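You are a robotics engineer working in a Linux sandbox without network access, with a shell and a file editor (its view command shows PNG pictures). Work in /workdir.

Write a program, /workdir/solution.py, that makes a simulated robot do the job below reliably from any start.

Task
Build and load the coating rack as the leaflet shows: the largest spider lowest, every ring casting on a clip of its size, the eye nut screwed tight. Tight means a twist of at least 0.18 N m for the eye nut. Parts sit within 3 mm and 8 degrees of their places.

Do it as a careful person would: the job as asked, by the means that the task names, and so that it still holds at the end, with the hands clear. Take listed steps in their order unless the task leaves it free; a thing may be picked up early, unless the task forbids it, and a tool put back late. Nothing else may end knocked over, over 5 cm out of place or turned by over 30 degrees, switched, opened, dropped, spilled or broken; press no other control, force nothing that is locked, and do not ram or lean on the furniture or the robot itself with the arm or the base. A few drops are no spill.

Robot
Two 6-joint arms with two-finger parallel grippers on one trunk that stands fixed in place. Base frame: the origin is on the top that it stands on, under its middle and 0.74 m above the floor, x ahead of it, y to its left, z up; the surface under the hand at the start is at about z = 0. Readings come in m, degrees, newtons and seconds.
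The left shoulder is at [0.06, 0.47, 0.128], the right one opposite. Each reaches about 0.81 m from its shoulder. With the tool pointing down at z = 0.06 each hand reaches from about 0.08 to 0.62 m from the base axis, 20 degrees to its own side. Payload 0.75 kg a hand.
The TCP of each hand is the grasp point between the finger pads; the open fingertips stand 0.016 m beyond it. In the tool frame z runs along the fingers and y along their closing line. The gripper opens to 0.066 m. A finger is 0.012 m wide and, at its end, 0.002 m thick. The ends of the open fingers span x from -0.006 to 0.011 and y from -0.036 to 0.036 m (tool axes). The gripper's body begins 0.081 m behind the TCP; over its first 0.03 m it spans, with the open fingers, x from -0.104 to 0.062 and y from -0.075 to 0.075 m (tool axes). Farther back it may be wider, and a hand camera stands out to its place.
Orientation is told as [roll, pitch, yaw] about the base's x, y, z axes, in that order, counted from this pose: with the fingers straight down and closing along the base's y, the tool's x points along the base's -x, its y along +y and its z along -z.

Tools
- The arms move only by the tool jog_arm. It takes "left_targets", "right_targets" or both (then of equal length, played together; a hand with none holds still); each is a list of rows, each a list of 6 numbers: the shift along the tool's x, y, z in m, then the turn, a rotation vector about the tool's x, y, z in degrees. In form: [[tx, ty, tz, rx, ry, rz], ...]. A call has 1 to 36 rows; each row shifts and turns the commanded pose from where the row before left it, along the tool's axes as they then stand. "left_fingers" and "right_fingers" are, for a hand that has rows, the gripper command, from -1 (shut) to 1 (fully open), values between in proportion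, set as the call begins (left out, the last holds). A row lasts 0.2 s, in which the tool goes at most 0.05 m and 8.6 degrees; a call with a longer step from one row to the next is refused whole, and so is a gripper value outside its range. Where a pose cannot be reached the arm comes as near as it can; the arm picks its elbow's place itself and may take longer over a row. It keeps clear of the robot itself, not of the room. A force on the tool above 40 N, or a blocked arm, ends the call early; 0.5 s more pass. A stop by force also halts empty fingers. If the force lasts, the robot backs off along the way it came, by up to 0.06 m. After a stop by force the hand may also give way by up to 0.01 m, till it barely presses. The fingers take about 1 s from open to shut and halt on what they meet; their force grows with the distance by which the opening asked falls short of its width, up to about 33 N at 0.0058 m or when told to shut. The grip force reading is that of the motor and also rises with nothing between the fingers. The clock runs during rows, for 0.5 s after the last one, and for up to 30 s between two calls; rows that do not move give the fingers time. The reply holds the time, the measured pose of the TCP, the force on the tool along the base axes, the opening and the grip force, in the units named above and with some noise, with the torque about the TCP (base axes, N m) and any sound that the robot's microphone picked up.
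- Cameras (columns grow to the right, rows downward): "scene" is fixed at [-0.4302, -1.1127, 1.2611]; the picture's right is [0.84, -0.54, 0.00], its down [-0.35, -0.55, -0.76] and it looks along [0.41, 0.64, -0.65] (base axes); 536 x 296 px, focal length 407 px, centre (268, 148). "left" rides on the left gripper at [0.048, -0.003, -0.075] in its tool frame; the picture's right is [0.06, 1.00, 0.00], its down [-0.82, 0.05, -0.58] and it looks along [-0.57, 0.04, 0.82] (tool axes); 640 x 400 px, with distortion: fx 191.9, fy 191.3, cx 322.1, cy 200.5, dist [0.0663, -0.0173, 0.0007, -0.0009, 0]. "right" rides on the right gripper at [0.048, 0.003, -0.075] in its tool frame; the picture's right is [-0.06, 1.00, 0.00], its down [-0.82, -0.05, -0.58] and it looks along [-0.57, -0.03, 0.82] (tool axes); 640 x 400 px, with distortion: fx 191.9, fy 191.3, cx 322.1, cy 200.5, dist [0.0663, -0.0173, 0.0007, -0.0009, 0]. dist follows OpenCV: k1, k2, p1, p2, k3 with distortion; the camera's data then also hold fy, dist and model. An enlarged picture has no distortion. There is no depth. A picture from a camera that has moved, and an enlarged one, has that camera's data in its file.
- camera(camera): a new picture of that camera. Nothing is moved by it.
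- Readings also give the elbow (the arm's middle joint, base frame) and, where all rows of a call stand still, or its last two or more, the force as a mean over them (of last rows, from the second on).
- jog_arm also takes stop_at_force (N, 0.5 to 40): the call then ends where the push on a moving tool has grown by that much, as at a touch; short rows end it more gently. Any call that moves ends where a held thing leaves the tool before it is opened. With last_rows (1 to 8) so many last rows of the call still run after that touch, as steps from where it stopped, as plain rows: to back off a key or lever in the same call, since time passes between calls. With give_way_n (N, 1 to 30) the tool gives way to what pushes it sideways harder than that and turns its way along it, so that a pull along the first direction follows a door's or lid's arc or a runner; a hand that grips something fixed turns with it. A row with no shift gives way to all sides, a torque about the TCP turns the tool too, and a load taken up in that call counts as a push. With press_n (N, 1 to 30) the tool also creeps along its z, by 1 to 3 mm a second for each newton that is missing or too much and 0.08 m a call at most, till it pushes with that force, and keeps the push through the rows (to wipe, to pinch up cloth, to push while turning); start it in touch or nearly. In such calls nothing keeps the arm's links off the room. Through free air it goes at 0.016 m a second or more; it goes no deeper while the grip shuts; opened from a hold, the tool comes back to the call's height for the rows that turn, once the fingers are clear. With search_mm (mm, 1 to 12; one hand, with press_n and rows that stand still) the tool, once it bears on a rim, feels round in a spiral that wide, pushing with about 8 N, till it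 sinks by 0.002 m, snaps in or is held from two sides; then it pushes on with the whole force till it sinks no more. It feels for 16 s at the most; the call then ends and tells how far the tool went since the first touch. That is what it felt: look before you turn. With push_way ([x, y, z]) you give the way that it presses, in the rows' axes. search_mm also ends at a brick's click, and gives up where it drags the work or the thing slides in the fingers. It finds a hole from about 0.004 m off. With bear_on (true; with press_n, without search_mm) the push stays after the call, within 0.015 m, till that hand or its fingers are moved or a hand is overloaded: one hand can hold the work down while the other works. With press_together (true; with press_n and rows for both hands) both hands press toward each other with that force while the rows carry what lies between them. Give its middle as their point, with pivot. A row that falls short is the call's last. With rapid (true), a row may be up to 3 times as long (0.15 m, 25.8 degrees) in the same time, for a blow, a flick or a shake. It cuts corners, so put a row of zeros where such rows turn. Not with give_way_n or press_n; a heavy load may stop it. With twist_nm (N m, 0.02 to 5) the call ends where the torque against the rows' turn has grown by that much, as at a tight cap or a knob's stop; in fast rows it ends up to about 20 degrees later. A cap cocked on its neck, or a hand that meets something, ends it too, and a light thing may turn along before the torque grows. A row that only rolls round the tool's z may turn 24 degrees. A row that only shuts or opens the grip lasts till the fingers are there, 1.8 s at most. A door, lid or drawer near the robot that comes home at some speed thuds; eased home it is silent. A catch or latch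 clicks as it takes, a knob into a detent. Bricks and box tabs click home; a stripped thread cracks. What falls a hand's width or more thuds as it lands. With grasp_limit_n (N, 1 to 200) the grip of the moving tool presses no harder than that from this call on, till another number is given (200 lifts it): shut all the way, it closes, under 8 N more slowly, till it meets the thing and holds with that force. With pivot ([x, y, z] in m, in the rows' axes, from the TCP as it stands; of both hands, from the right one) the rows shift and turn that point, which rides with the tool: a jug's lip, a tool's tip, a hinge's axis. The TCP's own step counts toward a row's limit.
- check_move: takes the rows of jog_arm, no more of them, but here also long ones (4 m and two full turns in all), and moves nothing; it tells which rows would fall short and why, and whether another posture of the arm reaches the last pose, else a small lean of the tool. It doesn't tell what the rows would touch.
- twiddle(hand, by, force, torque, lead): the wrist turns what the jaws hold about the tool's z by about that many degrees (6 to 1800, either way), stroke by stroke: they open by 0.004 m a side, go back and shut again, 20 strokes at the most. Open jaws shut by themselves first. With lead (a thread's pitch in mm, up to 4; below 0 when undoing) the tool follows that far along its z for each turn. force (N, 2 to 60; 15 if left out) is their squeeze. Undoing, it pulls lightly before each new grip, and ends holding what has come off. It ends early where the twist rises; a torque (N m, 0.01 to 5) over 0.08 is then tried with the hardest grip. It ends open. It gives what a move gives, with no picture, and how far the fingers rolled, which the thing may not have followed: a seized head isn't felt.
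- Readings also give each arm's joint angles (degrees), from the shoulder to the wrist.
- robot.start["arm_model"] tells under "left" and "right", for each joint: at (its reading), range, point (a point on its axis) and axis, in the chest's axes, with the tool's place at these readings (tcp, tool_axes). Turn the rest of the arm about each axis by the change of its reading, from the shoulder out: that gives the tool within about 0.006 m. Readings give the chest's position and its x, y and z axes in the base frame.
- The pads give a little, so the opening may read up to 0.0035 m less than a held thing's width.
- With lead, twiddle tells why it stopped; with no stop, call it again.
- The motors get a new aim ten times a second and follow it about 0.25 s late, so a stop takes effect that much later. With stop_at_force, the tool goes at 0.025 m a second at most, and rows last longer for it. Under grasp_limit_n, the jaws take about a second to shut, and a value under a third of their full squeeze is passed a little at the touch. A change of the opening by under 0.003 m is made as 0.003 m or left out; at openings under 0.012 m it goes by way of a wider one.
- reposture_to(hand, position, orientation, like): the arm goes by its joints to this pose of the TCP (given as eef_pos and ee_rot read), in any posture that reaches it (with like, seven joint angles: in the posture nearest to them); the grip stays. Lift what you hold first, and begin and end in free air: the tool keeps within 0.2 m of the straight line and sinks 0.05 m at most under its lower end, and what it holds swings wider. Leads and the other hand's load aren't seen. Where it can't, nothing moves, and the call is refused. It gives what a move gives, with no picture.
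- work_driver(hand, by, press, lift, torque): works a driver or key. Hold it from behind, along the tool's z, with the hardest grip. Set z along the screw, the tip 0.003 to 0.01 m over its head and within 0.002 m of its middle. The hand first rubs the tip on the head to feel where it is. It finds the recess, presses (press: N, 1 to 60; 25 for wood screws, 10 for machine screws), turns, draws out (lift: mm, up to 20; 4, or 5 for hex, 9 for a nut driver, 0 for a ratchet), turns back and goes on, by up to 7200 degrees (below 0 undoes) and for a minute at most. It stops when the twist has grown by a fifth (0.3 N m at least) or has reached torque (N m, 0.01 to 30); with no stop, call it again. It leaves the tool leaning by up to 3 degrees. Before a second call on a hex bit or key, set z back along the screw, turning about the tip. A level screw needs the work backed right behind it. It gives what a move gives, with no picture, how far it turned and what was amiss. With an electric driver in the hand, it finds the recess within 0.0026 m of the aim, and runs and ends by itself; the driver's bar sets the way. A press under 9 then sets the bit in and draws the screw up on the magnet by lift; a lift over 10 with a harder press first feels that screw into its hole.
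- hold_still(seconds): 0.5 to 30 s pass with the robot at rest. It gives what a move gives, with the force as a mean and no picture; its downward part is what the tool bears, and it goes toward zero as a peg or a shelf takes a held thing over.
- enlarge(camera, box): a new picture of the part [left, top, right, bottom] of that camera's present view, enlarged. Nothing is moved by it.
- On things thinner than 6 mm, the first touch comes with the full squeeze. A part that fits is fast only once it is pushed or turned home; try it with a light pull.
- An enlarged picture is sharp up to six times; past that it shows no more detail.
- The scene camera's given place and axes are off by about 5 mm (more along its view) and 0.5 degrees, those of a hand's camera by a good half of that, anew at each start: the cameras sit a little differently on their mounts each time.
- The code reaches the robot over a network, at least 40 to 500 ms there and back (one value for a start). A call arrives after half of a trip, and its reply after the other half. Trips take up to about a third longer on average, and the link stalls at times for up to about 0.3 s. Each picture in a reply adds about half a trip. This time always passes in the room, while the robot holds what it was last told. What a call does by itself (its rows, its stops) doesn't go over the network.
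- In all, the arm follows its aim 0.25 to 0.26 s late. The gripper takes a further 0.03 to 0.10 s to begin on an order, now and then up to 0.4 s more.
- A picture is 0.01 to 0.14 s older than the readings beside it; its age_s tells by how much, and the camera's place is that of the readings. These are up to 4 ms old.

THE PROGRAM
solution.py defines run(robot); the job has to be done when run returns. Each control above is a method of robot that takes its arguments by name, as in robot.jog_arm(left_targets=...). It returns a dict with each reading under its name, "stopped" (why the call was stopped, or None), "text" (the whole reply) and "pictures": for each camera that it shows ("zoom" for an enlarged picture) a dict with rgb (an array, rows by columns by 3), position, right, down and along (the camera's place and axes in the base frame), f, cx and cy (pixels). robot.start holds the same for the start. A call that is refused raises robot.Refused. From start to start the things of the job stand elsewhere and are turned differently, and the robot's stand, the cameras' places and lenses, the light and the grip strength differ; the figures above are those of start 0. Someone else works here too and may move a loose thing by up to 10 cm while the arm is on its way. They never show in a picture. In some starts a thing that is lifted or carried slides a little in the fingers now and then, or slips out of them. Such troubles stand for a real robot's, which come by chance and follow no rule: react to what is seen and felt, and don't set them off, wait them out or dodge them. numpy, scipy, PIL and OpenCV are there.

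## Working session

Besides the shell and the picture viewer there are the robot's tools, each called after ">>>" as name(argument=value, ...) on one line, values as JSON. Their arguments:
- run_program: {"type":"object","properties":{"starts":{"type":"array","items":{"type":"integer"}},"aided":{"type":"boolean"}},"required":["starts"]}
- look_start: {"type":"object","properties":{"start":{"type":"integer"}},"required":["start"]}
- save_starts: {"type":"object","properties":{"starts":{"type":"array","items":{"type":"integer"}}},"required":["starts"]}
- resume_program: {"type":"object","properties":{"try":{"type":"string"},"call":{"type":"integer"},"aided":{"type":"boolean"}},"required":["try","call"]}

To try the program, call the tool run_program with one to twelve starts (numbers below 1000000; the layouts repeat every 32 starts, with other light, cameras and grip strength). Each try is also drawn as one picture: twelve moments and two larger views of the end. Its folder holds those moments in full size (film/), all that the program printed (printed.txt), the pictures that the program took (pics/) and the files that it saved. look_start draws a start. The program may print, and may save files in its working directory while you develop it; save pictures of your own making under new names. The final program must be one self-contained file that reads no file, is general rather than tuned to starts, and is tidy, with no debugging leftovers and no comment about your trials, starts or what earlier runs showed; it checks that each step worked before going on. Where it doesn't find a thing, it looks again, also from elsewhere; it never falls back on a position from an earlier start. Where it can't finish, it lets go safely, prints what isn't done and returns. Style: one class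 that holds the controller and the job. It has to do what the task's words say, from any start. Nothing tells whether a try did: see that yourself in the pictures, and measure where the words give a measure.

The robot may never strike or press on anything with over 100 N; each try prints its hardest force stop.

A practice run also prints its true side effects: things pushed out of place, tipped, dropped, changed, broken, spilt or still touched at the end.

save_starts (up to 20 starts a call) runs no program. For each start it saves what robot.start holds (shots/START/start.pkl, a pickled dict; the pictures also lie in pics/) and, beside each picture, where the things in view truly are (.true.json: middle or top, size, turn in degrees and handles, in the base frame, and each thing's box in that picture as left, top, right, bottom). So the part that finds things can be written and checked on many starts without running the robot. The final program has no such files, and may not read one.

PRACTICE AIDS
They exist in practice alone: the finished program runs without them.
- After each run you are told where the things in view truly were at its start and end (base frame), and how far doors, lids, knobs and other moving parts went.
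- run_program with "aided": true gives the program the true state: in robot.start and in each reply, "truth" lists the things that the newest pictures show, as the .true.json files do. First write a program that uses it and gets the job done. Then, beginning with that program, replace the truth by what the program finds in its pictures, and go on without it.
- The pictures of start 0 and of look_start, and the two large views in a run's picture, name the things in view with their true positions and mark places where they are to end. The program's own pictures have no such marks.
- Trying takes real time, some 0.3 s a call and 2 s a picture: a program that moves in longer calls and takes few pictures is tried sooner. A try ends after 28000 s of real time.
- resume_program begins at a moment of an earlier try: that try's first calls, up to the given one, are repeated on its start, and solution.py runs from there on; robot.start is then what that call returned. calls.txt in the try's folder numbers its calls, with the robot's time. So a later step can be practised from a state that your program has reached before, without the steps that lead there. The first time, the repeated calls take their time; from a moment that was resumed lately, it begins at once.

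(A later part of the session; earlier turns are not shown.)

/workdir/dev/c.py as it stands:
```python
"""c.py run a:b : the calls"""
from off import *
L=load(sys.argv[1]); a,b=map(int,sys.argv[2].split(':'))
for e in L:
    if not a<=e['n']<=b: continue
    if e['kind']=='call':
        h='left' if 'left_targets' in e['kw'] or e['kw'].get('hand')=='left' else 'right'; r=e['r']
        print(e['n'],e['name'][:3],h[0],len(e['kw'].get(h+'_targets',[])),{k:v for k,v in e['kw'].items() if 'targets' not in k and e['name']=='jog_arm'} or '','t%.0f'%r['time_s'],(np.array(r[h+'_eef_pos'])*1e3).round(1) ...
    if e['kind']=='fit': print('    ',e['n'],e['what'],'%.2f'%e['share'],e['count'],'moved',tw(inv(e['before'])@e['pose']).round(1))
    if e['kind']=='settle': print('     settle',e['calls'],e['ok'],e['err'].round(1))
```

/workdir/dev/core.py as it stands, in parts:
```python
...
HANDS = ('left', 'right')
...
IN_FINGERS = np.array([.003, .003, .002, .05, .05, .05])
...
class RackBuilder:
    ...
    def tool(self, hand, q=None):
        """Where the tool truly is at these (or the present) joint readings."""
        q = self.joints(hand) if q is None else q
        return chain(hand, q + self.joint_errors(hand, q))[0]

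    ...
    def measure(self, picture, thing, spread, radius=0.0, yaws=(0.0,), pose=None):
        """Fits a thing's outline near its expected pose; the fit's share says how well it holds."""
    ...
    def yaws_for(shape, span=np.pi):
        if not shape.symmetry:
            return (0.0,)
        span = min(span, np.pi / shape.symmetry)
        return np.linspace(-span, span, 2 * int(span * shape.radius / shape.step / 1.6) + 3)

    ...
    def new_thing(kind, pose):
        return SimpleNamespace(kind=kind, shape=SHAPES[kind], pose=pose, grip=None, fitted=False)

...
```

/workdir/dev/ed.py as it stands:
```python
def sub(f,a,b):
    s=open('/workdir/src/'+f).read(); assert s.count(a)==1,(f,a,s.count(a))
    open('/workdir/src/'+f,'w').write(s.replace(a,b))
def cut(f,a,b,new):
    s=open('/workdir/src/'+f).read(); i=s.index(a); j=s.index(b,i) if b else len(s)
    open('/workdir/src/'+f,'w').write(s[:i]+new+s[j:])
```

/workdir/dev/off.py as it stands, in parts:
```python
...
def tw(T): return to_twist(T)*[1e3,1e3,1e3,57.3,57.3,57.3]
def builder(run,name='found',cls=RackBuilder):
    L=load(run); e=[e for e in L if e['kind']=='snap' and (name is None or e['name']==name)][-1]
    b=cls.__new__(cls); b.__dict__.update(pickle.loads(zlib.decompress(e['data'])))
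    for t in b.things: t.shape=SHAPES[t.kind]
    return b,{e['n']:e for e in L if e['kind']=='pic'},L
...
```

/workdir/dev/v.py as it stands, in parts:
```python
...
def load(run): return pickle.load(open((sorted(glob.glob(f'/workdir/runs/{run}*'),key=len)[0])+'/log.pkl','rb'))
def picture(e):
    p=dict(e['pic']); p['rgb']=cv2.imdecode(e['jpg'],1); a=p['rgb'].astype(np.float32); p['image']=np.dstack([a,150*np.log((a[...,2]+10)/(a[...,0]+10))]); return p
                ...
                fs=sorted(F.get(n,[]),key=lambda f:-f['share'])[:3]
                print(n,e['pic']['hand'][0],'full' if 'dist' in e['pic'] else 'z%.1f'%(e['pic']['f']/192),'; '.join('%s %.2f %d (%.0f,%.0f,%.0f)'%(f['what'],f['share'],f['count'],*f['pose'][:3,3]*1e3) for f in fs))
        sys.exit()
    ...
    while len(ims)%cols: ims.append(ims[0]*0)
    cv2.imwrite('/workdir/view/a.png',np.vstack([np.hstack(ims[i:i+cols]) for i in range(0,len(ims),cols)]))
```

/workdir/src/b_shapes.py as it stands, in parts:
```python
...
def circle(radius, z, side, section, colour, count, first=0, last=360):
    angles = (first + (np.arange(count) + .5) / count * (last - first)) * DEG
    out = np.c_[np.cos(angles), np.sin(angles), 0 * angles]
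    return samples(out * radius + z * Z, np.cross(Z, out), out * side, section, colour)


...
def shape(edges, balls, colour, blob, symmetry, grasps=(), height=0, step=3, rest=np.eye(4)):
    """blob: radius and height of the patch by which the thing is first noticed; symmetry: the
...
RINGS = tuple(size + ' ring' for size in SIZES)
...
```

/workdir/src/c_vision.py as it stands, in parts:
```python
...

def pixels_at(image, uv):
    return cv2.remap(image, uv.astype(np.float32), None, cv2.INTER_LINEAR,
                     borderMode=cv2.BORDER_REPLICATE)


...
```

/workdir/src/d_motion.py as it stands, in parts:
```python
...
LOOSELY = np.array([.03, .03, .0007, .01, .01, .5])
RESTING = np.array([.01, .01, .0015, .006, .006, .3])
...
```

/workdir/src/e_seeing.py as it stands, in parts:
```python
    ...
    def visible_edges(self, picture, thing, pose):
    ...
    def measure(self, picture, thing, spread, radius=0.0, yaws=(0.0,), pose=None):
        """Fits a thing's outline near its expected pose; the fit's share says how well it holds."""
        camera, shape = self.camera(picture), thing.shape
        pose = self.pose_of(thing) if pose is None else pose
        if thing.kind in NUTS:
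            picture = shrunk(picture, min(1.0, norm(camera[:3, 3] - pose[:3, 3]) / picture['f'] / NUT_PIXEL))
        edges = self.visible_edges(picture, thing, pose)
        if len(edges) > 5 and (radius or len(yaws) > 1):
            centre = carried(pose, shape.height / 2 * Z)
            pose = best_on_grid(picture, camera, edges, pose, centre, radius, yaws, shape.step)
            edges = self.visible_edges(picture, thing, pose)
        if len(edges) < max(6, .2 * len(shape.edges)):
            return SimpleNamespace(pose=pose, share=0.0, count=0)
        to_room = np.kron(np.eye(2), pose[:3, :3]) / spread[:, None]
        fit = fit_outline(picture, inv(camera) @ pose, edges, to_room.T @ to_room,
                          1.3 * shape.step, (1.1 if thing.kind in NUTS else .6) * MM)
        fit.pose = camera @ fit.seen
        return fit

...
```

View /workdir/runs/035_start9/film.png

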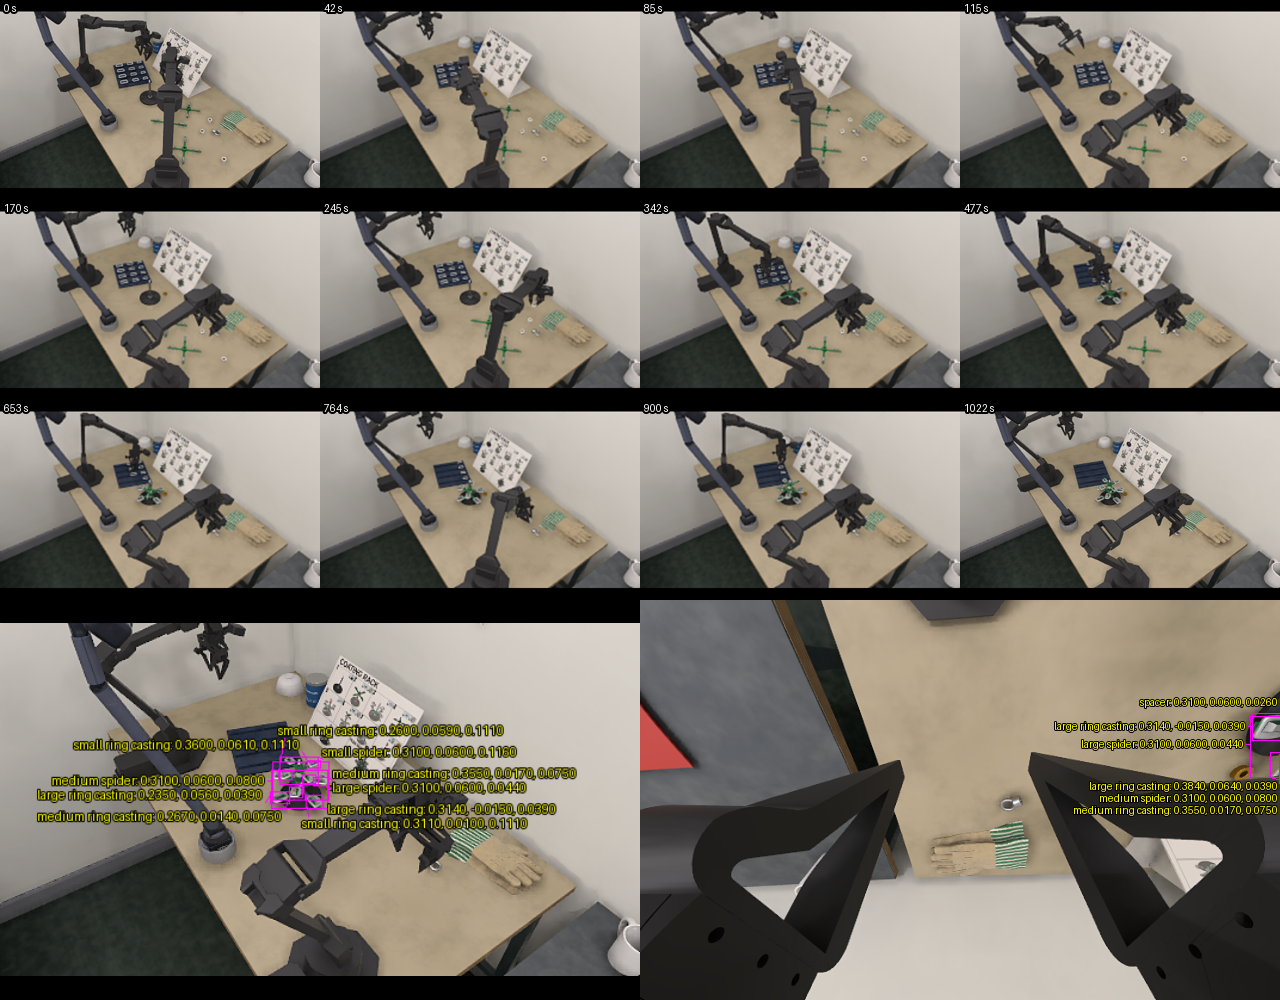

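```bash
cd /workdir; cat > dev/mv.py <<'P'
"""mv.py cols scale run:n,n run:a-b ... : pictures of several runs with their best fits"""
from v import *
cols,sc=int(sys.argv[1]),float(sys.argv[2]); ims=[]
for arg in sys.argv[3:]:
    run,spec=arg.split(':'); L=load(run); P={e['n']:e for e in L if e['kind']=='pic'}; F={}
    for e in L:
        if e['kind']=='fit': F.setdefault(e['n'],[]).append(e)
    ns=[]
    for part in spec.split(','):
        if '-' in part: a,b=map(int,part.split('-')); ns+=[n for n in P if a<=n<=b]
        else: ns.append(int(part))
    for n in ns:
        im=picture(P[n])['rgb'][:,:,::-1]; im=cv2.copyMakeBorder(im,0,max(0,400-im.shape[0]),0,max(0,640-im.shape[1]),0)[:400,:640]
        im=cv2.resize(im,None,fx=sc,fy=sc,interpolation=cv2.INTER_AREA if sc<1 else cv2.INTER_CUBIC); txt=run.split('start')[-1]+':'+str(n)
        for f in sorted(F.get(n,[]),key=lambda f:-f['count'])[:1]:
            if f['uv'] is None: continue
            txt+=' %s %.2f %d'%(f['what'],f['share'],f['count'])
            for u,g in zip(f['uv'].astype(float),f['good']): cv2.circle(im,tuple(np.round((u+.5)*sc-.5).astype(int).tolist()),1,(0,0,255) if g else (255,255,0),-1)
        cv2.putText(im,txt,(4,14),0,0.5,(255,0,255),1); ims.append(im)
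while len(ims)%cols: ims.append(ims[0]*0)
cv2.imwrite('/workdir/view/a.png',np.vstack([np.hstack(ims[i:i+cols]) for i in range(0,len(ims),cols)]))
P
cd dev; python3 mv.py 4 .5 035_start5:305-309,329-332 035_start7:269-273,467-471,650-655 035_start8:295-299
```

```text
(no output)
```

View /workdir/view/a.png

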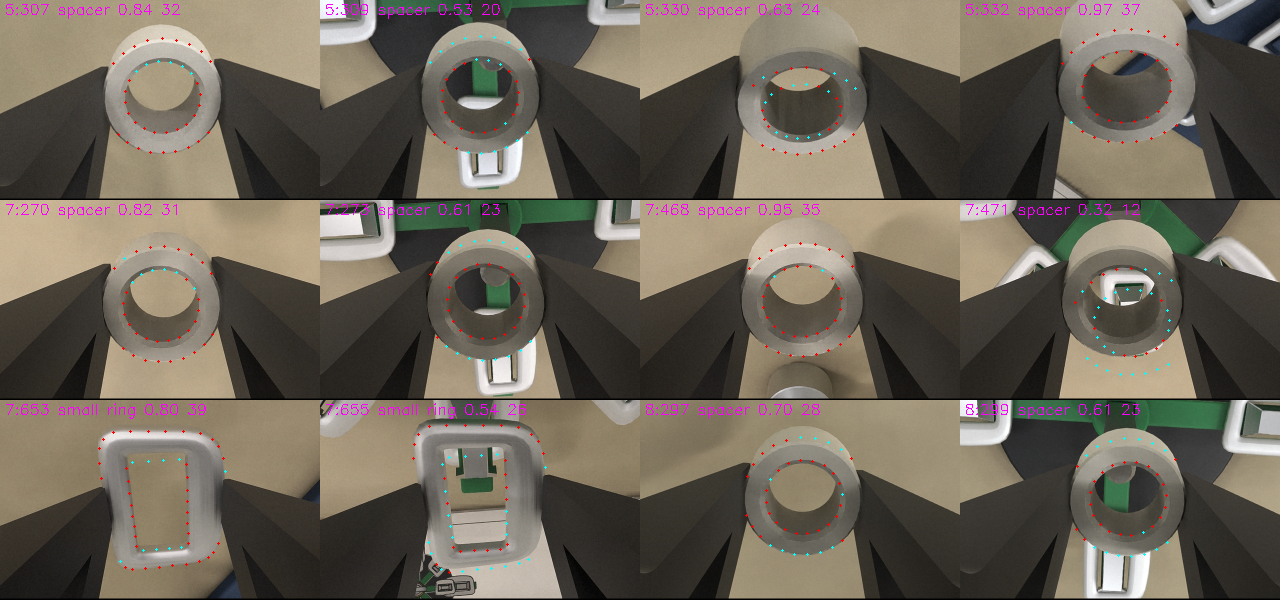

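```bash
cd /workdir/dev; python3 mv.py 4 .5 035_start8:603-609,636-645,674-679,702-704 035_start10:390-402; python3 c.py 035_start8 603:615 | cut -c1-150;  python3 c.py 035_start10 392:403 | cut -c1-150
```

```text
     603 small ring 0.93 43 moved [-0.4 -0.   0.   0.8  1.5  0.8]
604 jog l 30  t1174 [307.6 107.1 152.8] [-0.5, -7.5, -90.1] F [0.0, 0.3, 1.9] T [0.05, 0.02, -0.01] w 0.0254 33.3 
     605 small ring 0.55 27 moved [-0.3 -1.2  0.1  1.2  4.2  2.5]
     606 small ring 0.51 25 moved [ -4.5  -1.6   6.5   0.4 -23.    1.2]
     606 small ring 0.67 33 moved [-5.1 -1.4  3.8  3.9 -4.   1.9]
     606 small ring 0.67 33 moved [-5.6 -1.5  4.5  4.  -3.   1.5]
     606 small ring 0.83 40 moved [-2.1 -0.5  2.8 -0.5  7.8 -0.4]
     606 small ring 0.81 39 moved [-2.5 -0.4  3.3 -0.5  8.4 -0.3]
     606 small ring 0.78 36 moved [ 1.6 -0.6  3.2 -1.9 23.5 -1.6]
     606 small ring 0.64 29 moved [-5.9 -0.2  3.8  2.2 22.5  0.5]
     606 small ring 0.67 32 moved [  2.2  -1.   -1.5  -1.1 -27.5   1.9]
     606 small ring 0.88 42 moved [-1.6 -0.5  2.  -0.1  6.6 -0.3]
     606 small ring 0.86 42 moved [-1.1 -0.6  1.2 -0.5  5.9 -0.6]
     606 small ring 0.86 42 moved [-1.5 -0.5  1.9 -0.3  6.6 -0.6]
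     606 small ring 0.77 37 moved [-1.  -1.   3.6  0.1 15.1  2.5]
     606 small ring 0.78 36 moved [ 1.1 -0.6  2.9 -1.8 20.6 -1.6]
     606 small ring 0.64 29 moved [-3.4 -0.3  2.3 -1.2 27.8  1.4]
     606 small ring 0.62 29 moved [  5.9  -1.3  -5.8  -0.8 -25.4   2.1]
     606 small ring 0.67 33 moved [  5.2  -1.3  -4.9  -1.6 -20.7   2.1]
     606 small ring 0.69 34 moved [ 3.3 -1.2 -5.5  0.9 -1.6  0.1]
     606 small ring 0.80 39 moved [-0.7 -0.7  0.5 -0.6  5.4 -0.3]
     606 small ring 0.91 42 moved [-1.1 -0.5  3.9 -1.9 15.5 -0.8]
     606 small ring 0.64 30 moved [-2.4 -1.  -1.8 -0.9 18.9 -1.3]
     606 small ring 0.48 22 moved [-1.5 -0.1  1.7  1.8 32.5  1. ]
     606 small ring 0.63 31 moved [  5.9  -1.2  -6.    0.1 -26.    2.5]
     606 small ring 0.65 32 moved [  5.4  -1.3  -5.2  -1.5 -21.5   2.1]
     606 small ring 0.69 33 moved [ 3.4 -1.2 -5.6  0.8 -1.8  0.1]
     606 small ring 0.73 35 moved [ 3.2 -1.2 -5.3  0.6 -1.2  0.2]
     606 small ring 0.63 31 moved [-0.5 -1.3 -4.9 -1.8 16.6 -1. ]
     606 small ring 0.62 30 moved [-0.  -1.3 -5.6 -1.5 16.1 -0.6]
     606 small ring 0.49 23 moved [-1.8  0.1  1.7  6.2 29.8 -0.3]
     607 small spider 0.77 85 moved [ 0.5 -0.9 -0.4 -1.1  0.   0.8]
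608 jog l 10  t1178 [311.4 108.5 138.2] [1.3, -23.6, -88.8] F [1.0, -1.9, 0.4] T [0.07, 0.06, -0.02] w 0.0254 33.0 
609 rep l 0  t1178 [311.2 108.8 137.2] [1.0, -23.8, -88.6] F [1.4, -0.8, 1.9] T [0.11, 0.04, -0.05] w 0.0254 33.1 
610 rep l 0  t1179 [310.1 108.9 137.7] [1.3, -23.6, -88.7] F [0.8, -1.3, -0.9] T [0.02, 0.05, -0.01] w 0.0254 33.2 
     settle 2 True [ 0.7 -0.  -0.4 -0.3  0.3 -0.1]
611 jog l 6  t1181 [311.6 109.2 128.1] [1.6, -24.2, -88.7] F [-1.8, 4.6, 7.9] T [0.16, 0.04, 0.04] w 0.0254 32.7 
612 rep l 0  t1182 [311.4 109.4 126.7] [1.3, -24.1, -88.6] F [-2.0, 4.3, 5.5] T [0.07, -0.06, 0.03] w 0.0254 33.2 
613 rep l 0  t1183 [311.3 109.3 125.7] [1.2, -24.0, -88.6] F [-3.7, 5.9, 8.1] T [0.04, 0.07, 0.03] w 0.0254 32.7 
614 rep l 0  t1184 [311.4 109.3 125.5] [1.2, -23.9, -88.6] F [-3.9, 7.1, 8.1] T [0.12, 0.09, 0.05] w 0.0254 33.4 
615 rep l 0  t1185 [311.3 109.3 125. ] [1.2, -23.9, -88.6] F [-3.8, 9.1, 11.0] T [0.1, 0.01, 0.11] w 0.0254 32.8 
     settle 4 False [ 0.3  1.1 -2.2 -0.2 -0.  -0.2]
     392 medium spider 0.85 78 moved [ 1.2 -2.1 -1.1  1.6  0.1 -0.6]
393 jog l 8  t710 [263.4 115.8  95.2] [-1.9, 19.6, 126.7] F [0.0, 1.4, 0.1] T [-0.1, -0.05, -0.02] w 0.0296 33.0 
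394 rep l 0  t710 [263.7 116.5  94.9] [-2.0, 19.4, 126.5] F [-1.4, 1.2, -0.6] T [0.0, 0.06, 0.0] w 0.0296 32.6 
395 rep l 0  t711 [264.4 114.1  96.8] [-2.0, 19.7, 126.7] F [-1.2, 2.0, -0.7] T [-0.07, -0.01, 0.0] w 0.0296 32.8 
     settle 2 True [-0.1  0.1  0.2 -0.  -0.   0.1]
396 jog l 6  t713 [263.9 113.5  85. ] [-1.4, 20.1, 127.4] F [-1.8, 0.7, 6.3] T [0.04, 0.04, 0.15] w 0.0296 33.6 
397 rep l 0  t714 [264.  113.5  84.9] [-1.4, 20.2, 127.4] F [-0.5, 1.4, 5.6] T [-0.04, 0.0, 0.17] w 0.0296 32.6 
398 rep l 0  t715 [264.1 113.3  84.8] [-1.6, 20.1, 127.5] F [-2.1, 3.7, 5.7] T [-0.11, -0.04, 0.13] w 0.0296 33.3 
399 rep l 0  t716 [264.2 113.1  84.6] [-1.6, 20.1, 127.5] F [-2.5, 2.7, 8.1] T [0.04, 0.07, 0.25] w 0.0296 32.5 
400 rep l 0  t716 [264.9 112.9  84.5] [-1.7, 20.2, 127.3] F [-1.8, 1.2, 9.2] T [0.04, 0.02, 0.26] w 0.0296 32.7 
401 rep l 0  t717 [265.  113.   84.3] [-1.8, 20.2, 127.3] F [0.7, -1.8, 8.6] T [-0.04, -0.05, 0.23] w 0.0296 33.2 
402 rep l 0  t718 [265.  113.   84.2] [-1.8, 20.2, 127.4] F [-0.1, 0.0, 9.3] T [-0.04, -0.1, 0.23] w 0.0296 33.2 
403 rep l 0  t719 [265.1 113.2  84. ] [-1.8, 20.2, 127.4] F [0.5, -0.1, 10.7] T [-0.15, -0.12, 0.21] w 0.0296 33.6 
     settle 7 False [ 1.5 -0.1 -1.   0.   0.4 -0.6]
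```

View /workdir/view/a.png

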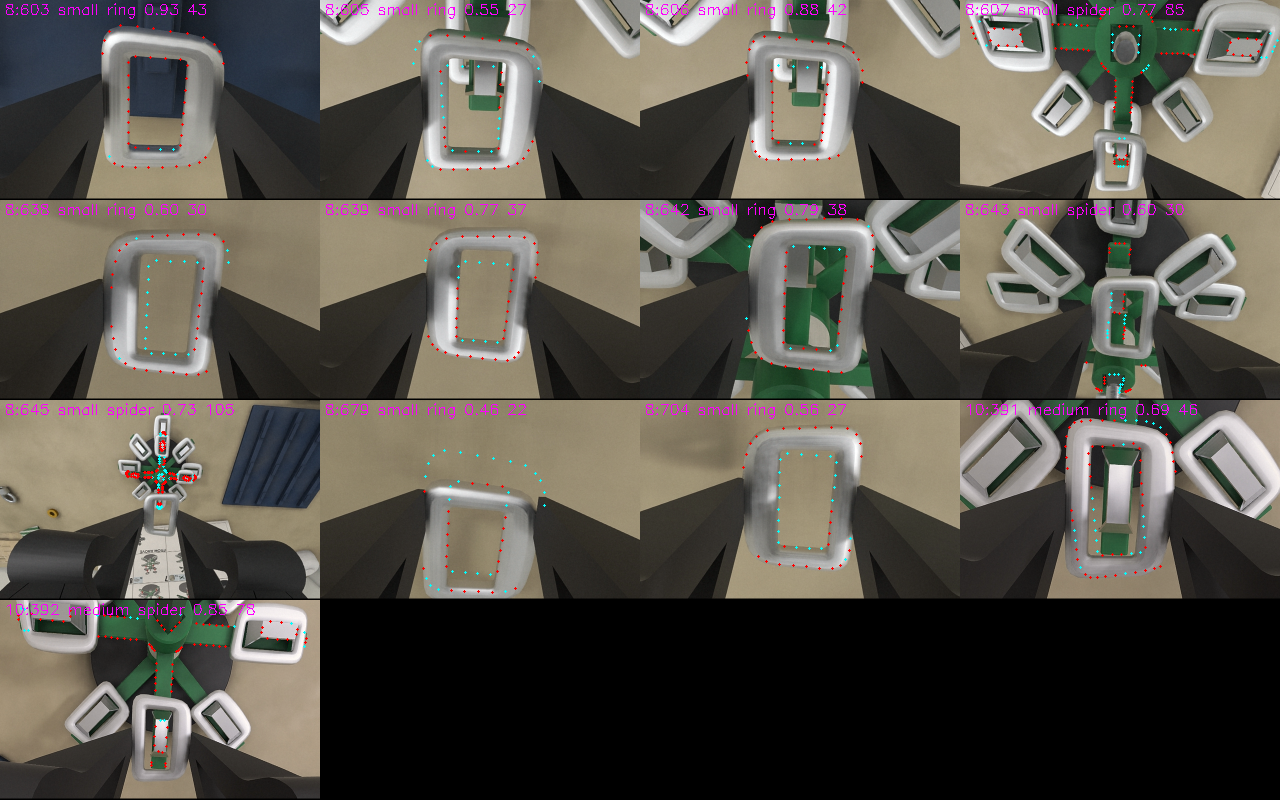

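```bash
cd /workdir; nproc; cat > dev/w6.py <<'P'
from off import *
import core,glob,os,copy
from multiprocessing import Pool
runs=[os.path.basename(d) for d in sorted(glob.glob('/workdir/runs/03[05]_*')) if os.path.exists(d+'/log.pkl')]
def pale(k,g): return lambda im: g*(k*np.log(im[...,2]+10)-np.abs(im[...,3]))
V={'B':lambda im:im[...,2],'B+M':lambda im:im[...,2]+im[...,3],'p15':pale(15,2),'p30':pale(30,2),'p50':pale(50,1.5),'p80':pale(80,1.2)}
def job(run):
    try: b,P,L=builder(run,None)
    except Exception: return []
    b.things=[]; b.held=dict.fromkeys(HANDS); seqs=[]; cur=None
    for i,e in enumerate(L):
        if e['kind']=='note' and e['what']=='plan': cur=dict(kind=e['thing'],hand=e['hand'],pics=[],closed=False); seqs.append(cur)
        if cur is None: continue
        if e['kind']=='call' and cur['hand']+'_fingers' in e['kw']: cur['closed']=e['kw'][cur['hand']+'_fingers']==-1
        if e['kind']=='fit' and cur['closed'] and e['what']==cur['kind'] and not any(abs(n-e['n'])<=1 for n,_ in cur['pics']): cur['pics'].append((e['n'],e['before']))
    out=[]
    for s in seqs:
        if not s['pics'] or not('ring' in s['kind'] or s['kind']=='spacer'): continue
        t=b.new_thing(s['kind'],None); t.shape=copy.copy(t.shape); t.shape.edges=t.shape.edges.copy(); t.shape.edges[:,12:]=(0,0,0,1)
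        pics=[picture(P[n]) for n,_ in s['pics'][:2]]; tools=[b.tool(s['hand'],p['q']) for p in pics]; g0=inv(tools[0])@s['pics'][0][1]; res={}
        for name,f in V.items():
            r=[]
            for p,T in zip(pics,tools):
                q=dict(p,image=np.dstack([p['image'][...,:3],f(p['image'])]).astype('f4'))
                fit=b.measure(q,t,IN_FINGERS,.004,b.yaws_for(t.shape,.12),pose=T@g0); r.append((fit.share,inv(T)@fit.pose))
            res[name]=r
        out.append((run,s['kind'],[n for n,_ in s['pics'][:2]],g0,res))
    return out
if __name__=='__main__':
    R=sum(Pool(4).map(job,runs),[]); pickle.dump(R,open('/tmp/w6.pkl','wb'))
    for kind in ('ring','spacer'):
        S=[r for r in R if kind in r[1] and len(r[2])==2]; print(kind,len(S))
        for name in V:
            sh=np.array([[x[0] for x in r[4][name]] for r in S]); d=np.array([tw(inv(r[4][name][0][1])@r[4][name][1][1]) for r in S]); d0=np.array([tw(inv(r[3])@r[4][name][0][1]) for r in S])
            print('%4s share p10/p50 %s %s fails %s | 1->2 xy p50/p90 %s z %s rot %s | 0->1 xy %s rot %s mean %s'%(name,np.percentile(sh[:,0],[10,50]),np.percentile(sh[:,1],[10,50]),(sh<=.62).sum(0),np.percentile(norm(d[:,:2],axis=1),[50,90]),np.percentile(abs(d[:,2]),[50,90]),np.percentile(norm(d[:,3:5],axis=1),[50,90]),np.percentile(norm(d0[:,:2],axis=1),[50,90]),np.percentile(norm(d0[:,3:5],axis=1),[50,90]),np.median(d0[:,2]).round(2)))
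P
cd dev; OMP_NUM_THREADS=1 timeout 560 python3 w6.py
```

```text
2
ring 203
   B share p10/p50 [0.84 0.96] [0.76 0.9 ] fails [4 9] | 1->2 xy p50/p90 [0.32 1.46] z [0.55 1.63] rot [2.04 5.02] | 0->1 xy [0.53 1.3 ] rot [1.6  3.41] mean 0.19
 B+M share p10/p50 [0.83 0.94] [0.81 0.95] fails [0 6] | 1->2 xy p50/p90 [0.25 0.94] z [0.35 1.18] rot [1.43 3.78] | 0->1 xy [0.58 1.24] rot [2.6  5.29] mean 0.43
 p15 share p10/p50 [0.84 0.93] [0.81 0.94] fails [1 6] | 1->2 xy p50/p90 [0.32 1.  ] z [0.54 1.28] rot [1.43 3.36] | 0->1 xy [0.58 1.47] rot [1.66 2.57] mean 0.74
 p30 share p10/p50 [0.86 0.95] [0.82 0.95] fails [1 6] | 1->2 xy p50/p90 [0.28 0.92] z [0.5 1.2] rot [1.42 3.56] | 0->1 xy [0.57 1.47] rot [1.64 2.62] mean 0.67
 p50 share p10/p50 [0.88 0.96] [0.83 0.96] fails [1 6] | 1->2 xy p50/p90 [0.23 0.92] z [0.39 1.13] rot [1.39 3.57] | 0->1 xy [0.55 1.41] rot [1.63 2.68] mean 0.65
 p80 share p10/p50 [0.88 0.98] [0.83 0.97] fails [2 6] | 1->2 xy p50/p90 [0.2  0.88] z [0.33 1.17] rot [1.4  3.93] | 0->1 xy [0.55 1.42] rot [1.62 2.62] mean 0.6
spacer 52
   B share p10/p50 [0.78 0.97] [0.54 0.9 ] fails [2 6] | 1->2 xy p50/p90 [0.33 2.97] z [0.27 2.16] rot [0.74 5.64] | 0->1 xy [0.8  1.83] rot [0.75 1.33] mean -0.3
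 B+M share p10/p50 [0.9 1. ] [0.77 0.97] fails [0 2] | 1->2 xy p50/p90 [0.25 1.13] z [0.18 1.2 ] rot [0.62 2.01] | 0->1 xy [0.8  1.41] rot [0.78 1.15] mean -0.2
 p15 share p10/p50 [0.98 1.  ] [0.75 0.97] fails [2 1] | 1->2 xy p50/p90 [0.19 0.62] z [0.25 1.27] rot [0.45 1.73] | 0->1 xy [0.73 1.39] rot [0.62 1.21] mean -0.15
 p30 share p10/p50 [0.95 1.  ] [0.79 1.  ] fails [0 0] | 1->2 xy p50/p90 [0.18 0.7 ] z [0.24 1.33] rot [0.45 1.28] | 0->1 xy [0.7  1.39] rot [0.58 1.1 ] mean -0.16
 p50 share p10/p50 [0.9 1. ] [0.78 0.97] fails [0 0] | 1->2 xy p50/p90 [0.19 0.57] z [0.16 1.14] rot [0.48 1.24] | 0->1 xy [0.73 1.39] rot [0.65 1.19] mean -0.18
 p80 share p10/p50 [0.95 1.  ] [0.78 0.97] fails [0 0] | 1->2 xy p50/p90 [0.21 0.96] z [0.16 1.29] rot [0.64 1.58] | 0->1 xy [0.8  1.44] rot [0.75 1.17] mean -0.2
```

```bash
cd /workdir; cat > dev/w7.py <<'P'
from w6 import *
V={k:V[k] for k in('B','p50')}
def job(run):
    try: b,P,L=builder(run,None)
    except Exception: return []
    b.things=[]; b.held=dict.fromkeys(HANDS); closed=False; by={}; out=[]
    for e in L:
        if e['kind']=='call':
            for h in HANDS:
                if h+'_fingers' in e['kw']: closed=e['kw'][h+'_fingers']==-1
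        if e['kind']=='fit' and not closed and (e['what'] in RINGS or e['what']=='spacer'): by.setdefault(e['n'],[]).append(e)
    for n,fs in by.items():
        if 'dist' in P[n]['pic']: continue
        e=max(fs,key=lambda e:e['share']*min(e['count'],30)); p=picture(P[n]); z=e['before'][2,3]
        if e['what'] in RINGS and z>.03 or e['what']=='spacer' and z>.01: continue
        where='survey' if len({f['what'] for f in fs})>1 or n<100 else 'tray' if z>.01 else 'table'
        res={}
        for name,f in V.items():
            q=dict(p,image=np.dstack([p['image'][...,:3],f(p['image'])]).astype('f4')); r=[]
            for kind in (RINGS if where=='survey' and e['what'] in RINGS else [e['what']]):
                t=b.new_thing(kind,None); t.shape=copy.copy(t.shape); t.shape.edges=t.shape.edges.copy(); t.shape.edges[:,12:]=(0,0,0,1)
                fit=b.measure(q,t,LOOSELY if where=='survey' else RESTING,.006,b.yaws_for(t.shape,np.pi if where=='survey' else .12),pose=e['before'] if where!='survey' else e['pose']); r.append((fit.share,fit.pose,kind))
            res[name]=sorted(r,key=lambda x:-x[0])
        out.append((run,n,e['what'].split()[-1],where,res,e['share']))
    return out
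if __name__=='__main__':
    R=sum(Pool(2).map(job,[r for r in runs if r.startswith('035')]),[])
    for key in sorted({r[2:4] for r in R}):
        S=[r for r in R if r[2:4]==key and r[5]>.62]; d=np.array([tw(inv(r[4]['B'][0][1])@r[4]['p50'][0][1]) for r in S])
        print(key,len(S),*['%s share p2/p10/p50 %s'%(k,np.percentile([r[4][k][0][0] for r in S],[2,10,50])) for k in V],'diff xy',np.percentile(norm(d[:,:2],axis=1),[50,90,100]),'z',np.percentile(d[:,2],[10,50,90]),'flips',(abs(d[:,5])>30).sum() if key[0]=='ring' else '')
        if key==('ring','survey'): print('   second best',*[np.percentile([r[4][k][1][0] for r in S],[50,90,100]) for k in V],'kind differs',sum(r[4]['B'][0][2]!=r[4]['p50'][0][2] for r in S))
P
cd dev; OMP_NUM_THREADS=1 timeout 570 python3 w7.py
```

```text
('ring', 'survey') 113 B share p2/p10/p50 [0.73 0.82 0.99] p50 share p2/p10/p50 [0.68 0.7  0.84] diff xy [0.22 0.75 5.78] z [-0.02  0.25  0.76] flips 0
   second best [0.4  0.5  0.64] [0.47 0.55 0.72] kind differs 1
('ring', 'table') 38 B share p2/p10/p50 [0.78 0.81 0.96] p50 share p2/p10/p50 [0.8  0.83 0.99] diff xy [0.1  0.95 2.85] z [-0.01  0.32  1.69] flips 0
('ring', 'tray') 192 B share p2/p10/p50 [0.92 0.97 1.  ] p50 share p2/p10/p50 [0.86 0.92 1.  ] diff xy [0.16 0.46 1.13] z [0.05 0.5  1.24] flips 0
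('spacer', 'survey') 16 B share p2/p10/p50 [1. 1. 1.] p50 share p2/p10/p50 [0.98 0.98 1.  ] diff xy [0.02 0.04 0.06] z [0.02 0.06 0.16] flips 
('spacer', 'table') 74 B share p2/p10/p50 [0.98 1.   1.  ] p50 share p2/p10/p50 [0.97 0.98 1.  ] diff xy [0.01 0.06 0.28] z [0.02 0.06 0.22] flips 
```

```bash
cd /workdir/dev; python3 - <<'P'
from ed import *
sub('c_vision.py','def pixels_at(','''def paled(picture):
    """The picture with paleness in place of blue: it shows grey things well even in deep shade."""
    image = picture['image'].copy()
    image[..., 2] = 75 * np.log(image[..., 2] + 10) - 1.5 * np.abs(image[..., 3])
    return dict(picture, image=image)


def pixels_at(''')
sub('e_seeing.py','''        edges = self.visible_edges(picture, thing, pose)
        if len(edges) > 5''','''        if thing.kind in RINGS + ('spacer',) and thing is self.held[picture['hand']]:
            picture = paled(picture)
        edges = self.visible_edges(picture, thing, pose)
        if len(edges) > 5''')
P
python3 - <<'P'
from off import *
L=load('035_start10')
for e in L:
    if e['kind']=='note' and e['what']=='plan' and e['n']>600:
        A=e['at']; G=e['goal'].pose
        print(e['n'],e['thing'],e['hand'],'cost %.1f'%e['cost'],'at',(A[:3,3]*1e3).round(),'axis',A[:3,2].round(2),'goal',(G[:3,3]*1e3).round(),'axis',G[:3,2].round(2),'goalcost %.1f'%e['goal'].cost)
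P
python3 c.py 035_start10 614:726 | grep -v "rep \|settle" | cut -c1-140 | head -70; python3 mv.py 4 .5 035_start10:614-730
```

```text
614 lying nut right cost 15.8 at [ 492. -339.   13.] axis [-0.88 -0.42 -0.22] goal [ 443. -329.   14.] axis [-0.65  0.73 -0.22] goalcost 15.0
630 lying nut right cost 13.0 at [ 443. -329.   14.] axis [-0.65  0.73 -0.22] goal [ 405. -335.    3.] axis [ 0.2  -0.16  0.97] goalcost 4.8
649 lying nut right cost 14.7 at [ 402. -207.   13.] axis [ 0.12 -0.97 -0.22] goal [ 238. -156.    3.] axis [-0.09  0.24  0.97] goalcost 4.7
667 lying nut right cost 15.8 at [ 415. -196.   13.] axis [-0.17 -0.96 -0.22] goal [ 243. -115.   14.] axis [ 0.8  -0.56 -0.22] goalcost 15.1
680 lying nut right cost 15.8 at [ 243. -115.   14.] axis [ 0.8  -0.56 -0.22] goal [ 319. -151.   14.] axis [-0.96  0.17 -0.22] goalcost 15.1
695 lying nut right cost 15.8 at [ 319. -151.   14.] axis [-0.96  0.17 -0.22] goal [ 346. -197.   14.] axis [-0.8   0.56 -0.22] goalcost 15.1
709 lying nut left cost 13.3 at [ 346. -197.   14.] axis [-0.8   0.56 -0.22] goal [171. 286.   3.] axis [-0.01  0.26  0.97] goalcost 4.3
726 nut left cost 1.3 at [171. 286.  -0.] axis [-0.  0.  1.] goal [313.  54. 142.] axis [0. 0. 1.] goalcost 0.0
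     614 collar 1.00 48 moved [-0.4  1.   0.3 -0.1  0.   0. ]
615 jog r 2 {'right_fingers': 0.5272727272727271} t1070 [301.4  51.8 180.6] [-3.5, 26.0, -152.1] F [-0.7, -1.0, -0.4] T [0.08, 0.03, 0.06] w
616 jog r 36  t1078 [ 474.4 -323.7   79.7] [1.4, -3.0, 35.1] F [2.5, 0.9, -0.1] T [0.01, -0.07, 0.02] w 0.0507 0.0 
617 jog r 7  t1080 [ 469.7 -346.1   56.7] [2.8, -1.5, 24.5] F [-1.6, 0.4, -0.2] T [0.05, -0.06, 0.02] w 0.0507 0.0 
     618 lying nut 1.00 56 moved [ 0.8 -0.  -0.   0.  -2.5  0.6]
619 jog r 6  t1081 [ 470.3 -346.2   35.9] [2.8, -1.5, 21.9] F [0.9, -0.4, 1.4] T [0.01, 0.06, 0.0] w 0.0507 0.1 
     620 lying nut 1.00 56 moved [-0.5 -0.   0.   0.   0.2 -0. ]
621 jog r 6  t1083 [ 470.5 -345.4   24. ] [2.7, -1.5, 21.9] F [0.2, 0.4, 1.4] T [-0.02, 0.08, 0.03] w 0.0507 0.1 
624 jog r 2 {'right_fingers': -1.0} t1086 [ 470.4 -344.9   22.2] [2.7, -1.5, 21.9] F [-0.6, -0.5, 1.8] T [0.05, -0.08, -0.03] w 0.0352 33.2 
625 jog r 7  t1088 [ 469.3 -345.3   56. ] [2.7, -1.5, 21.9] F [-0.4, 0.8, -2.2] T [0.04, -0.09, -0.01] w 0.0352 33.0 
626 jog r 19  t1092 [ 426.7 -305.    58. ] [1.8, 2.3, -49.4] F [0.1, 0.0, 0.7] T [-0.02, 0.11, -0.02] w 0.0352 32.8 
627 jog r 7  t1094 [ 426.6 -305.4   29.9] [1.7, 2.2, -49.5] F [0.9, -0.4, 0.1] T [0.0, 0.03, -0.02] w 0.0352 32.5 
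628 jog r 5  t1096 [ 426.7 -305.5   23. ] [1.7, 2.1, -49.8] F [1.1, 0.9, 0.9] T [0.01, 0.07, 0.0] w 0.0352 32.5 
629 jog r 2 {'right_fingers': 0.5272727272727271} t1097 [ 426.5 -305.6   22.5] [1.7, 2.2, -49.8] F [-0.5, -0.3, 1.3] T [-0.01, 0.03, 0.0] w 
630 jog r 7  t1099 [ 426.  -305.5   56.9] [1.8, 2.3, -49.6] F [-0.1, -0.6, -2.3] T [0.03, -0.04, 0.02] w 0.05 0.0 
631 jog r 2 {'right_fingers': 0.5272727272727271} t1113 [ 427.3 -305.1   60.7] [2.4, 2.1, -49.5] F [0.6, 0.3, -1.8] T [-0.02, -0.04, 0.0] w 
632 jog r 36  t1120 [ 412.1 -304.4   65.8] [-12.1, 25.3, 99.8] F [-0.2, 0.2, 0.4] T [0.04, -0.01, -0.03] w 0.05 0.0 
633 jog r 11  t1123 [ 412.2 -299.9   49. ] [-0.3, 32.8, 130.3] F [-0.4, 0.6, 2.2] T [-0.06, 0.03, -0.08] w 0.05 0.0 
     634 lying nut 1.00 56 moved [ 1.8  0.2  0.9  0.  -1.6  0.4]
635 jog r 7  t1125 [ 412.5 -299.7   25.7] [-0.1, 32.9, 128.4] F [-0.7, -0.2, 1.2] T [-0.04, 0.04, -0.04] w 0.05 0.1 
     638 lying nut 0.98 55 moved [ 0.2 -0.1 -0.1  0.  -0.2  0. ]
639 jog r 6  t1129 [ 411.7 -301.2   13.7] [0.0, 33.3, 128.1] F [-0.4, -0.1, 1.1] T [-0.07, 0.04, -0.03] w 0.05 0.0 
640 jog r 2 {'right_fingers': -1.0} t1130 [ 412.1 -300.2   14.3] [0.0, 33.7, 128.5] F [-0.3, 1.4, 5.3] T [-0.14, 0.0, -0.07] w 0.0337 32.9 
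641 jog r 7  t1132 [ 411.1 -300.4   38.1] [0.3, 33.4, 128.8] F [0.2, -0.6, -2.1] T [0.04, -0.03, 0.03] w 0.0074 32.9 stopped in row 4 (right
642 jog r 7  t1133 [ 409.7 -300.2   64.7] [0.9, 33.1, 129.0] F [0.5, 0.5, -2.2] T [0.08, -0.05, 0.03] w 0.0074 32.9 
643 jog r 2 {'right_fingers': 0.5272727272727271} t1135 [ 410.1 -300.    66.5] [0.8, 33.1, 129.2] F [0.6, 0.4, -1.2] T [-0.03, 0.0, 0.03] w 
644 jog r 7  t1137 [ 409.2 -298.   101.1] [0.8, 32.9, 129.4] F [1.8, 1.2, -1.3] T [-0.05, 0.01, -0.02] w 0.05 0.1 
646 jog r 35  t1145 [ 392.9 -324.2  330.5] [2.8, -5.9, 1.2] F [0.3, 0.2, -1.3] T [0.01, 0.01, -0.03] w 0.05 0.1 
647 jog r 2 {'right_fingers': 1.0} t1147 [ 392.7 -323.8  330.8] [3.0, -5.9, 1.3] F [-1.6, 0.0, -0.9] T [0.0, -0.05, 0.0] w 0.0659 0.0 
     648 nut 0.24 4 moved [ -6.6 -10.8  -0.    0.   -0.  -54. ]
     648 lying nut 0.27 10 moved [-34.7   6.3  28.2   0.   90.8 -20.1]
     648 nut 0.52 22 moved [  7.2  -1.5   0.   -0.   -0.  106.3]
     648 lying nut 0.71 40 moved [-1.4 -0.4 -1.9  0.   1.8 -0.4]
     649 nut 0.47 17 moved [  9.8  -8.1  -0.   -0.    0.  -71.6]
     649 lying nut 0.96 54 moved [-2.  -0.1  1.3  0.2  7.  -1.8]
650 jog r 2 {'right_fingers': 0.5272727272727271} t1160 [ 392.9 -324.7  332.3] [3.0, -6.2, 1.2] F [1.5, 0.6, 1.2] T [0.01, 0.06, 0.01] w 0.0
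651 jog r 23  t1166 [ 413.3 -242.2   57.8] [0.7, 38.5, -84.6] F [1.1, 0.2, 0.6] T [0.03, 0.06, 0.07] w 0.05 0.0 
     652 lying nut 1.00 56 moved [ 1.7  0.1  0.7  0.  -1.4  0.3]
653 jog r 6  t1168 [ 414.5 -243.7   34. ] [0.7, 38.4, -86.4] F [-0.4, 0.4, 0.8] T [0.02, 0.02, -0.04] w 0.05 0.1 
     654 lying nut 1.00 56 moved [-0.2  0.   0.3  0.  -0.3  0.1]
655 jog r 5  t1169 [ 415.5 -243.9   23.5] [0.9, 38.3, -86.4] F [0.5, 0.0, 0.9] T [0.02, 0.08, 0.09] w 0.05 0.0 
658 jog r 2 {'right_fingers': -1.0} t1172 [ 415.2 -244.4   23.7] [0.7, 38.7, -86.6] F [2.1, 0.8, 1.4] T [0.04, -0.02, 0.03] w 0.0333 33.5 
659 jog r 7  t1173 [ 413.4 -245.5   48.1] [0.7, 38.4, -86.2] F [0.2, 0.4, -0.8] T [-0.01, -0.08, -0.05] w 0.0 24.0 stopped in row 4 (right h
660 jog r 7  t1175 [ 411.8 -245.7   76. ] [0.2, 38.4, -86.0] F [0.6, 0.4, -2.0] T [0.01, -0.08, -0.08] w 0.0 24.1 
661 jog r 2 {'right_fingers': 0.5272727272727271} t1177 [ 411.9 -246.    76.9] [0.1, 38.3, -86.0] F [0.6, -0.4, -1.6] T [-0.03, -0.03, -0.04
662 jog r 7  t1179 [ 410.3 -246.1  110.1] [-0.2, 38.4, -85.8] F [0.5, -0.3, -1.6] T [-0.01, -0.09, -0.04] w 0.0507 0.1 
664 jog r 26  t1186 [ 380.9 -208.9  329.9] [3.5, 1.0, 1.4] F [-2.5, -1.9, -2.8] T [0.04, -0.02, 0.0] w 0.0507 0.0 
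665 jog r 2 {'right_fingers': 1.0} t1187 [ 381.  -209.   329.9] [3.2, 0.9, 1.6] F [-1.6, -1.0, -2.6] T [0.05, -0.04, 0.0] w 0.0655 0.0 
     666 nut 0.38 17 moved [  2.7   3.8  -0.    0.   -0.  -29.1]
     666 lying nut 0.27 15 moved [ 19.3   5.2  23.2  -0.  -99.5  22. ]
     666 nut 0.34 15 moved [ 3.7  6.1 -0.   0.   0.  -1.4]
     666 lying nut 0.34 19 moved [  5.1  11.9  53.7   0.  168.7 -37.3]
     666 nut 0.24 11 moved [ -0.8  -9.7   0.    0.   -0.  -86.5]
     666 lying nut 0.36 20 moved [-0.4 -1.7 -7.6  0.   0.3 -0.1]
     666 nut 0.55 23 moved [  4.2   9.8   0.   -0.    0.  -74.5]
     666 lying nut 0.86 48 moved [  5.   -0.4  -1.9  -0.1 -11.8   2.6]
     667 nut 0.50 20 moved [ 6.2 -6.1 -0.   0.3  0.3 82.2]
     667 lying nut 0.96 54 moved [ 3.8  0.3  2.1  0.2 -9.9  2. ]
668 jog r 2 {'right_fingers': 0.5272727272727271} t1201 [ 381.3 -208.7  330.2] [3.2, 0.8, 1.7] F [0.6, 0.0, 0.3] T [-0.07, 0.04, -0.03] w 0.
669 jog r 19  t1206 [ 408.5 -215.5   58.3] [1.9, -2.8, 78.4] F [1.4, -1.1, 1.7] T [-0.01, 0.07, -0.01] w 0.0507 0.0 
     670 lying nut 1.00 56 moved [-1.4  0.1  0.7  0.   0.4 -0.1]
671 jog r 6  t1208 [ 408.1 -216.2   35.4] [1.8, -2.7, 78.8] F [0.9, 0.1, 1.6] T [-0.05, 0.06, 0.01] w 0.0507 0.1 
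     672 lying nut 1.00 56 moved [ 0.  -0.   0.1  0.  -0.2  0.1]
673 jog r 6  t1210 [ 407.7 -217.4   23.2] [1.8, -2.9, 78.4] F [1.2, 0.1, 0.6] T [-0.09, 0.01, 0.03] w 0.0507 0.0 
674 jog r 2 {'right_fingers': -1.0} t1211 [ 407.9 -217.7   22.4] [1.8, -2.7, 78.5] F [-0.7, -0.2, 4.6] T [0.02, 0.0, -0.07] w 0.0348 32.7 
675 jog r 7  t1213 [ 407.  -218.2   56.3] [2.0, -2.8, 78.6] F [0.3, 0.2, -2.0] T [0.08, -0.07, 0.01] w 0.0348 32.5 
676 jog r 21  t1218 [ 260.9 -126.4   58.2] [-0.7, -2.8, 143.3] F [-0.1, -0.2, 1.0] T [-0.06, 0.01, 0.02] w 0.0348 32.9 
677 jog r 7  t1220 [ 261.7 -126.4   30.3] [-0.6, -2.8, 143.4] F [0.5, 0.2, 0.3] T [-0.03, 0.02, 0.0] w 0.0348 33.6 
678 jog r 5  t1222 [ 262.7 -126.2   23.2] [-0.6, -2.6, 142.9] F [-0.2, 0.8, 3.9] T [-0.02, 0.07, 0.02] w 0.0348 32.9 
679 jog r 2 {'right_fingers': 0.5272727272727271} t1223 [ 262.6 -126.3   22.3] [-0.7, -2.6, 142.9] F [0.6, 0.8, 0.9] T [-0.07, 0.04, 0.02] w
```

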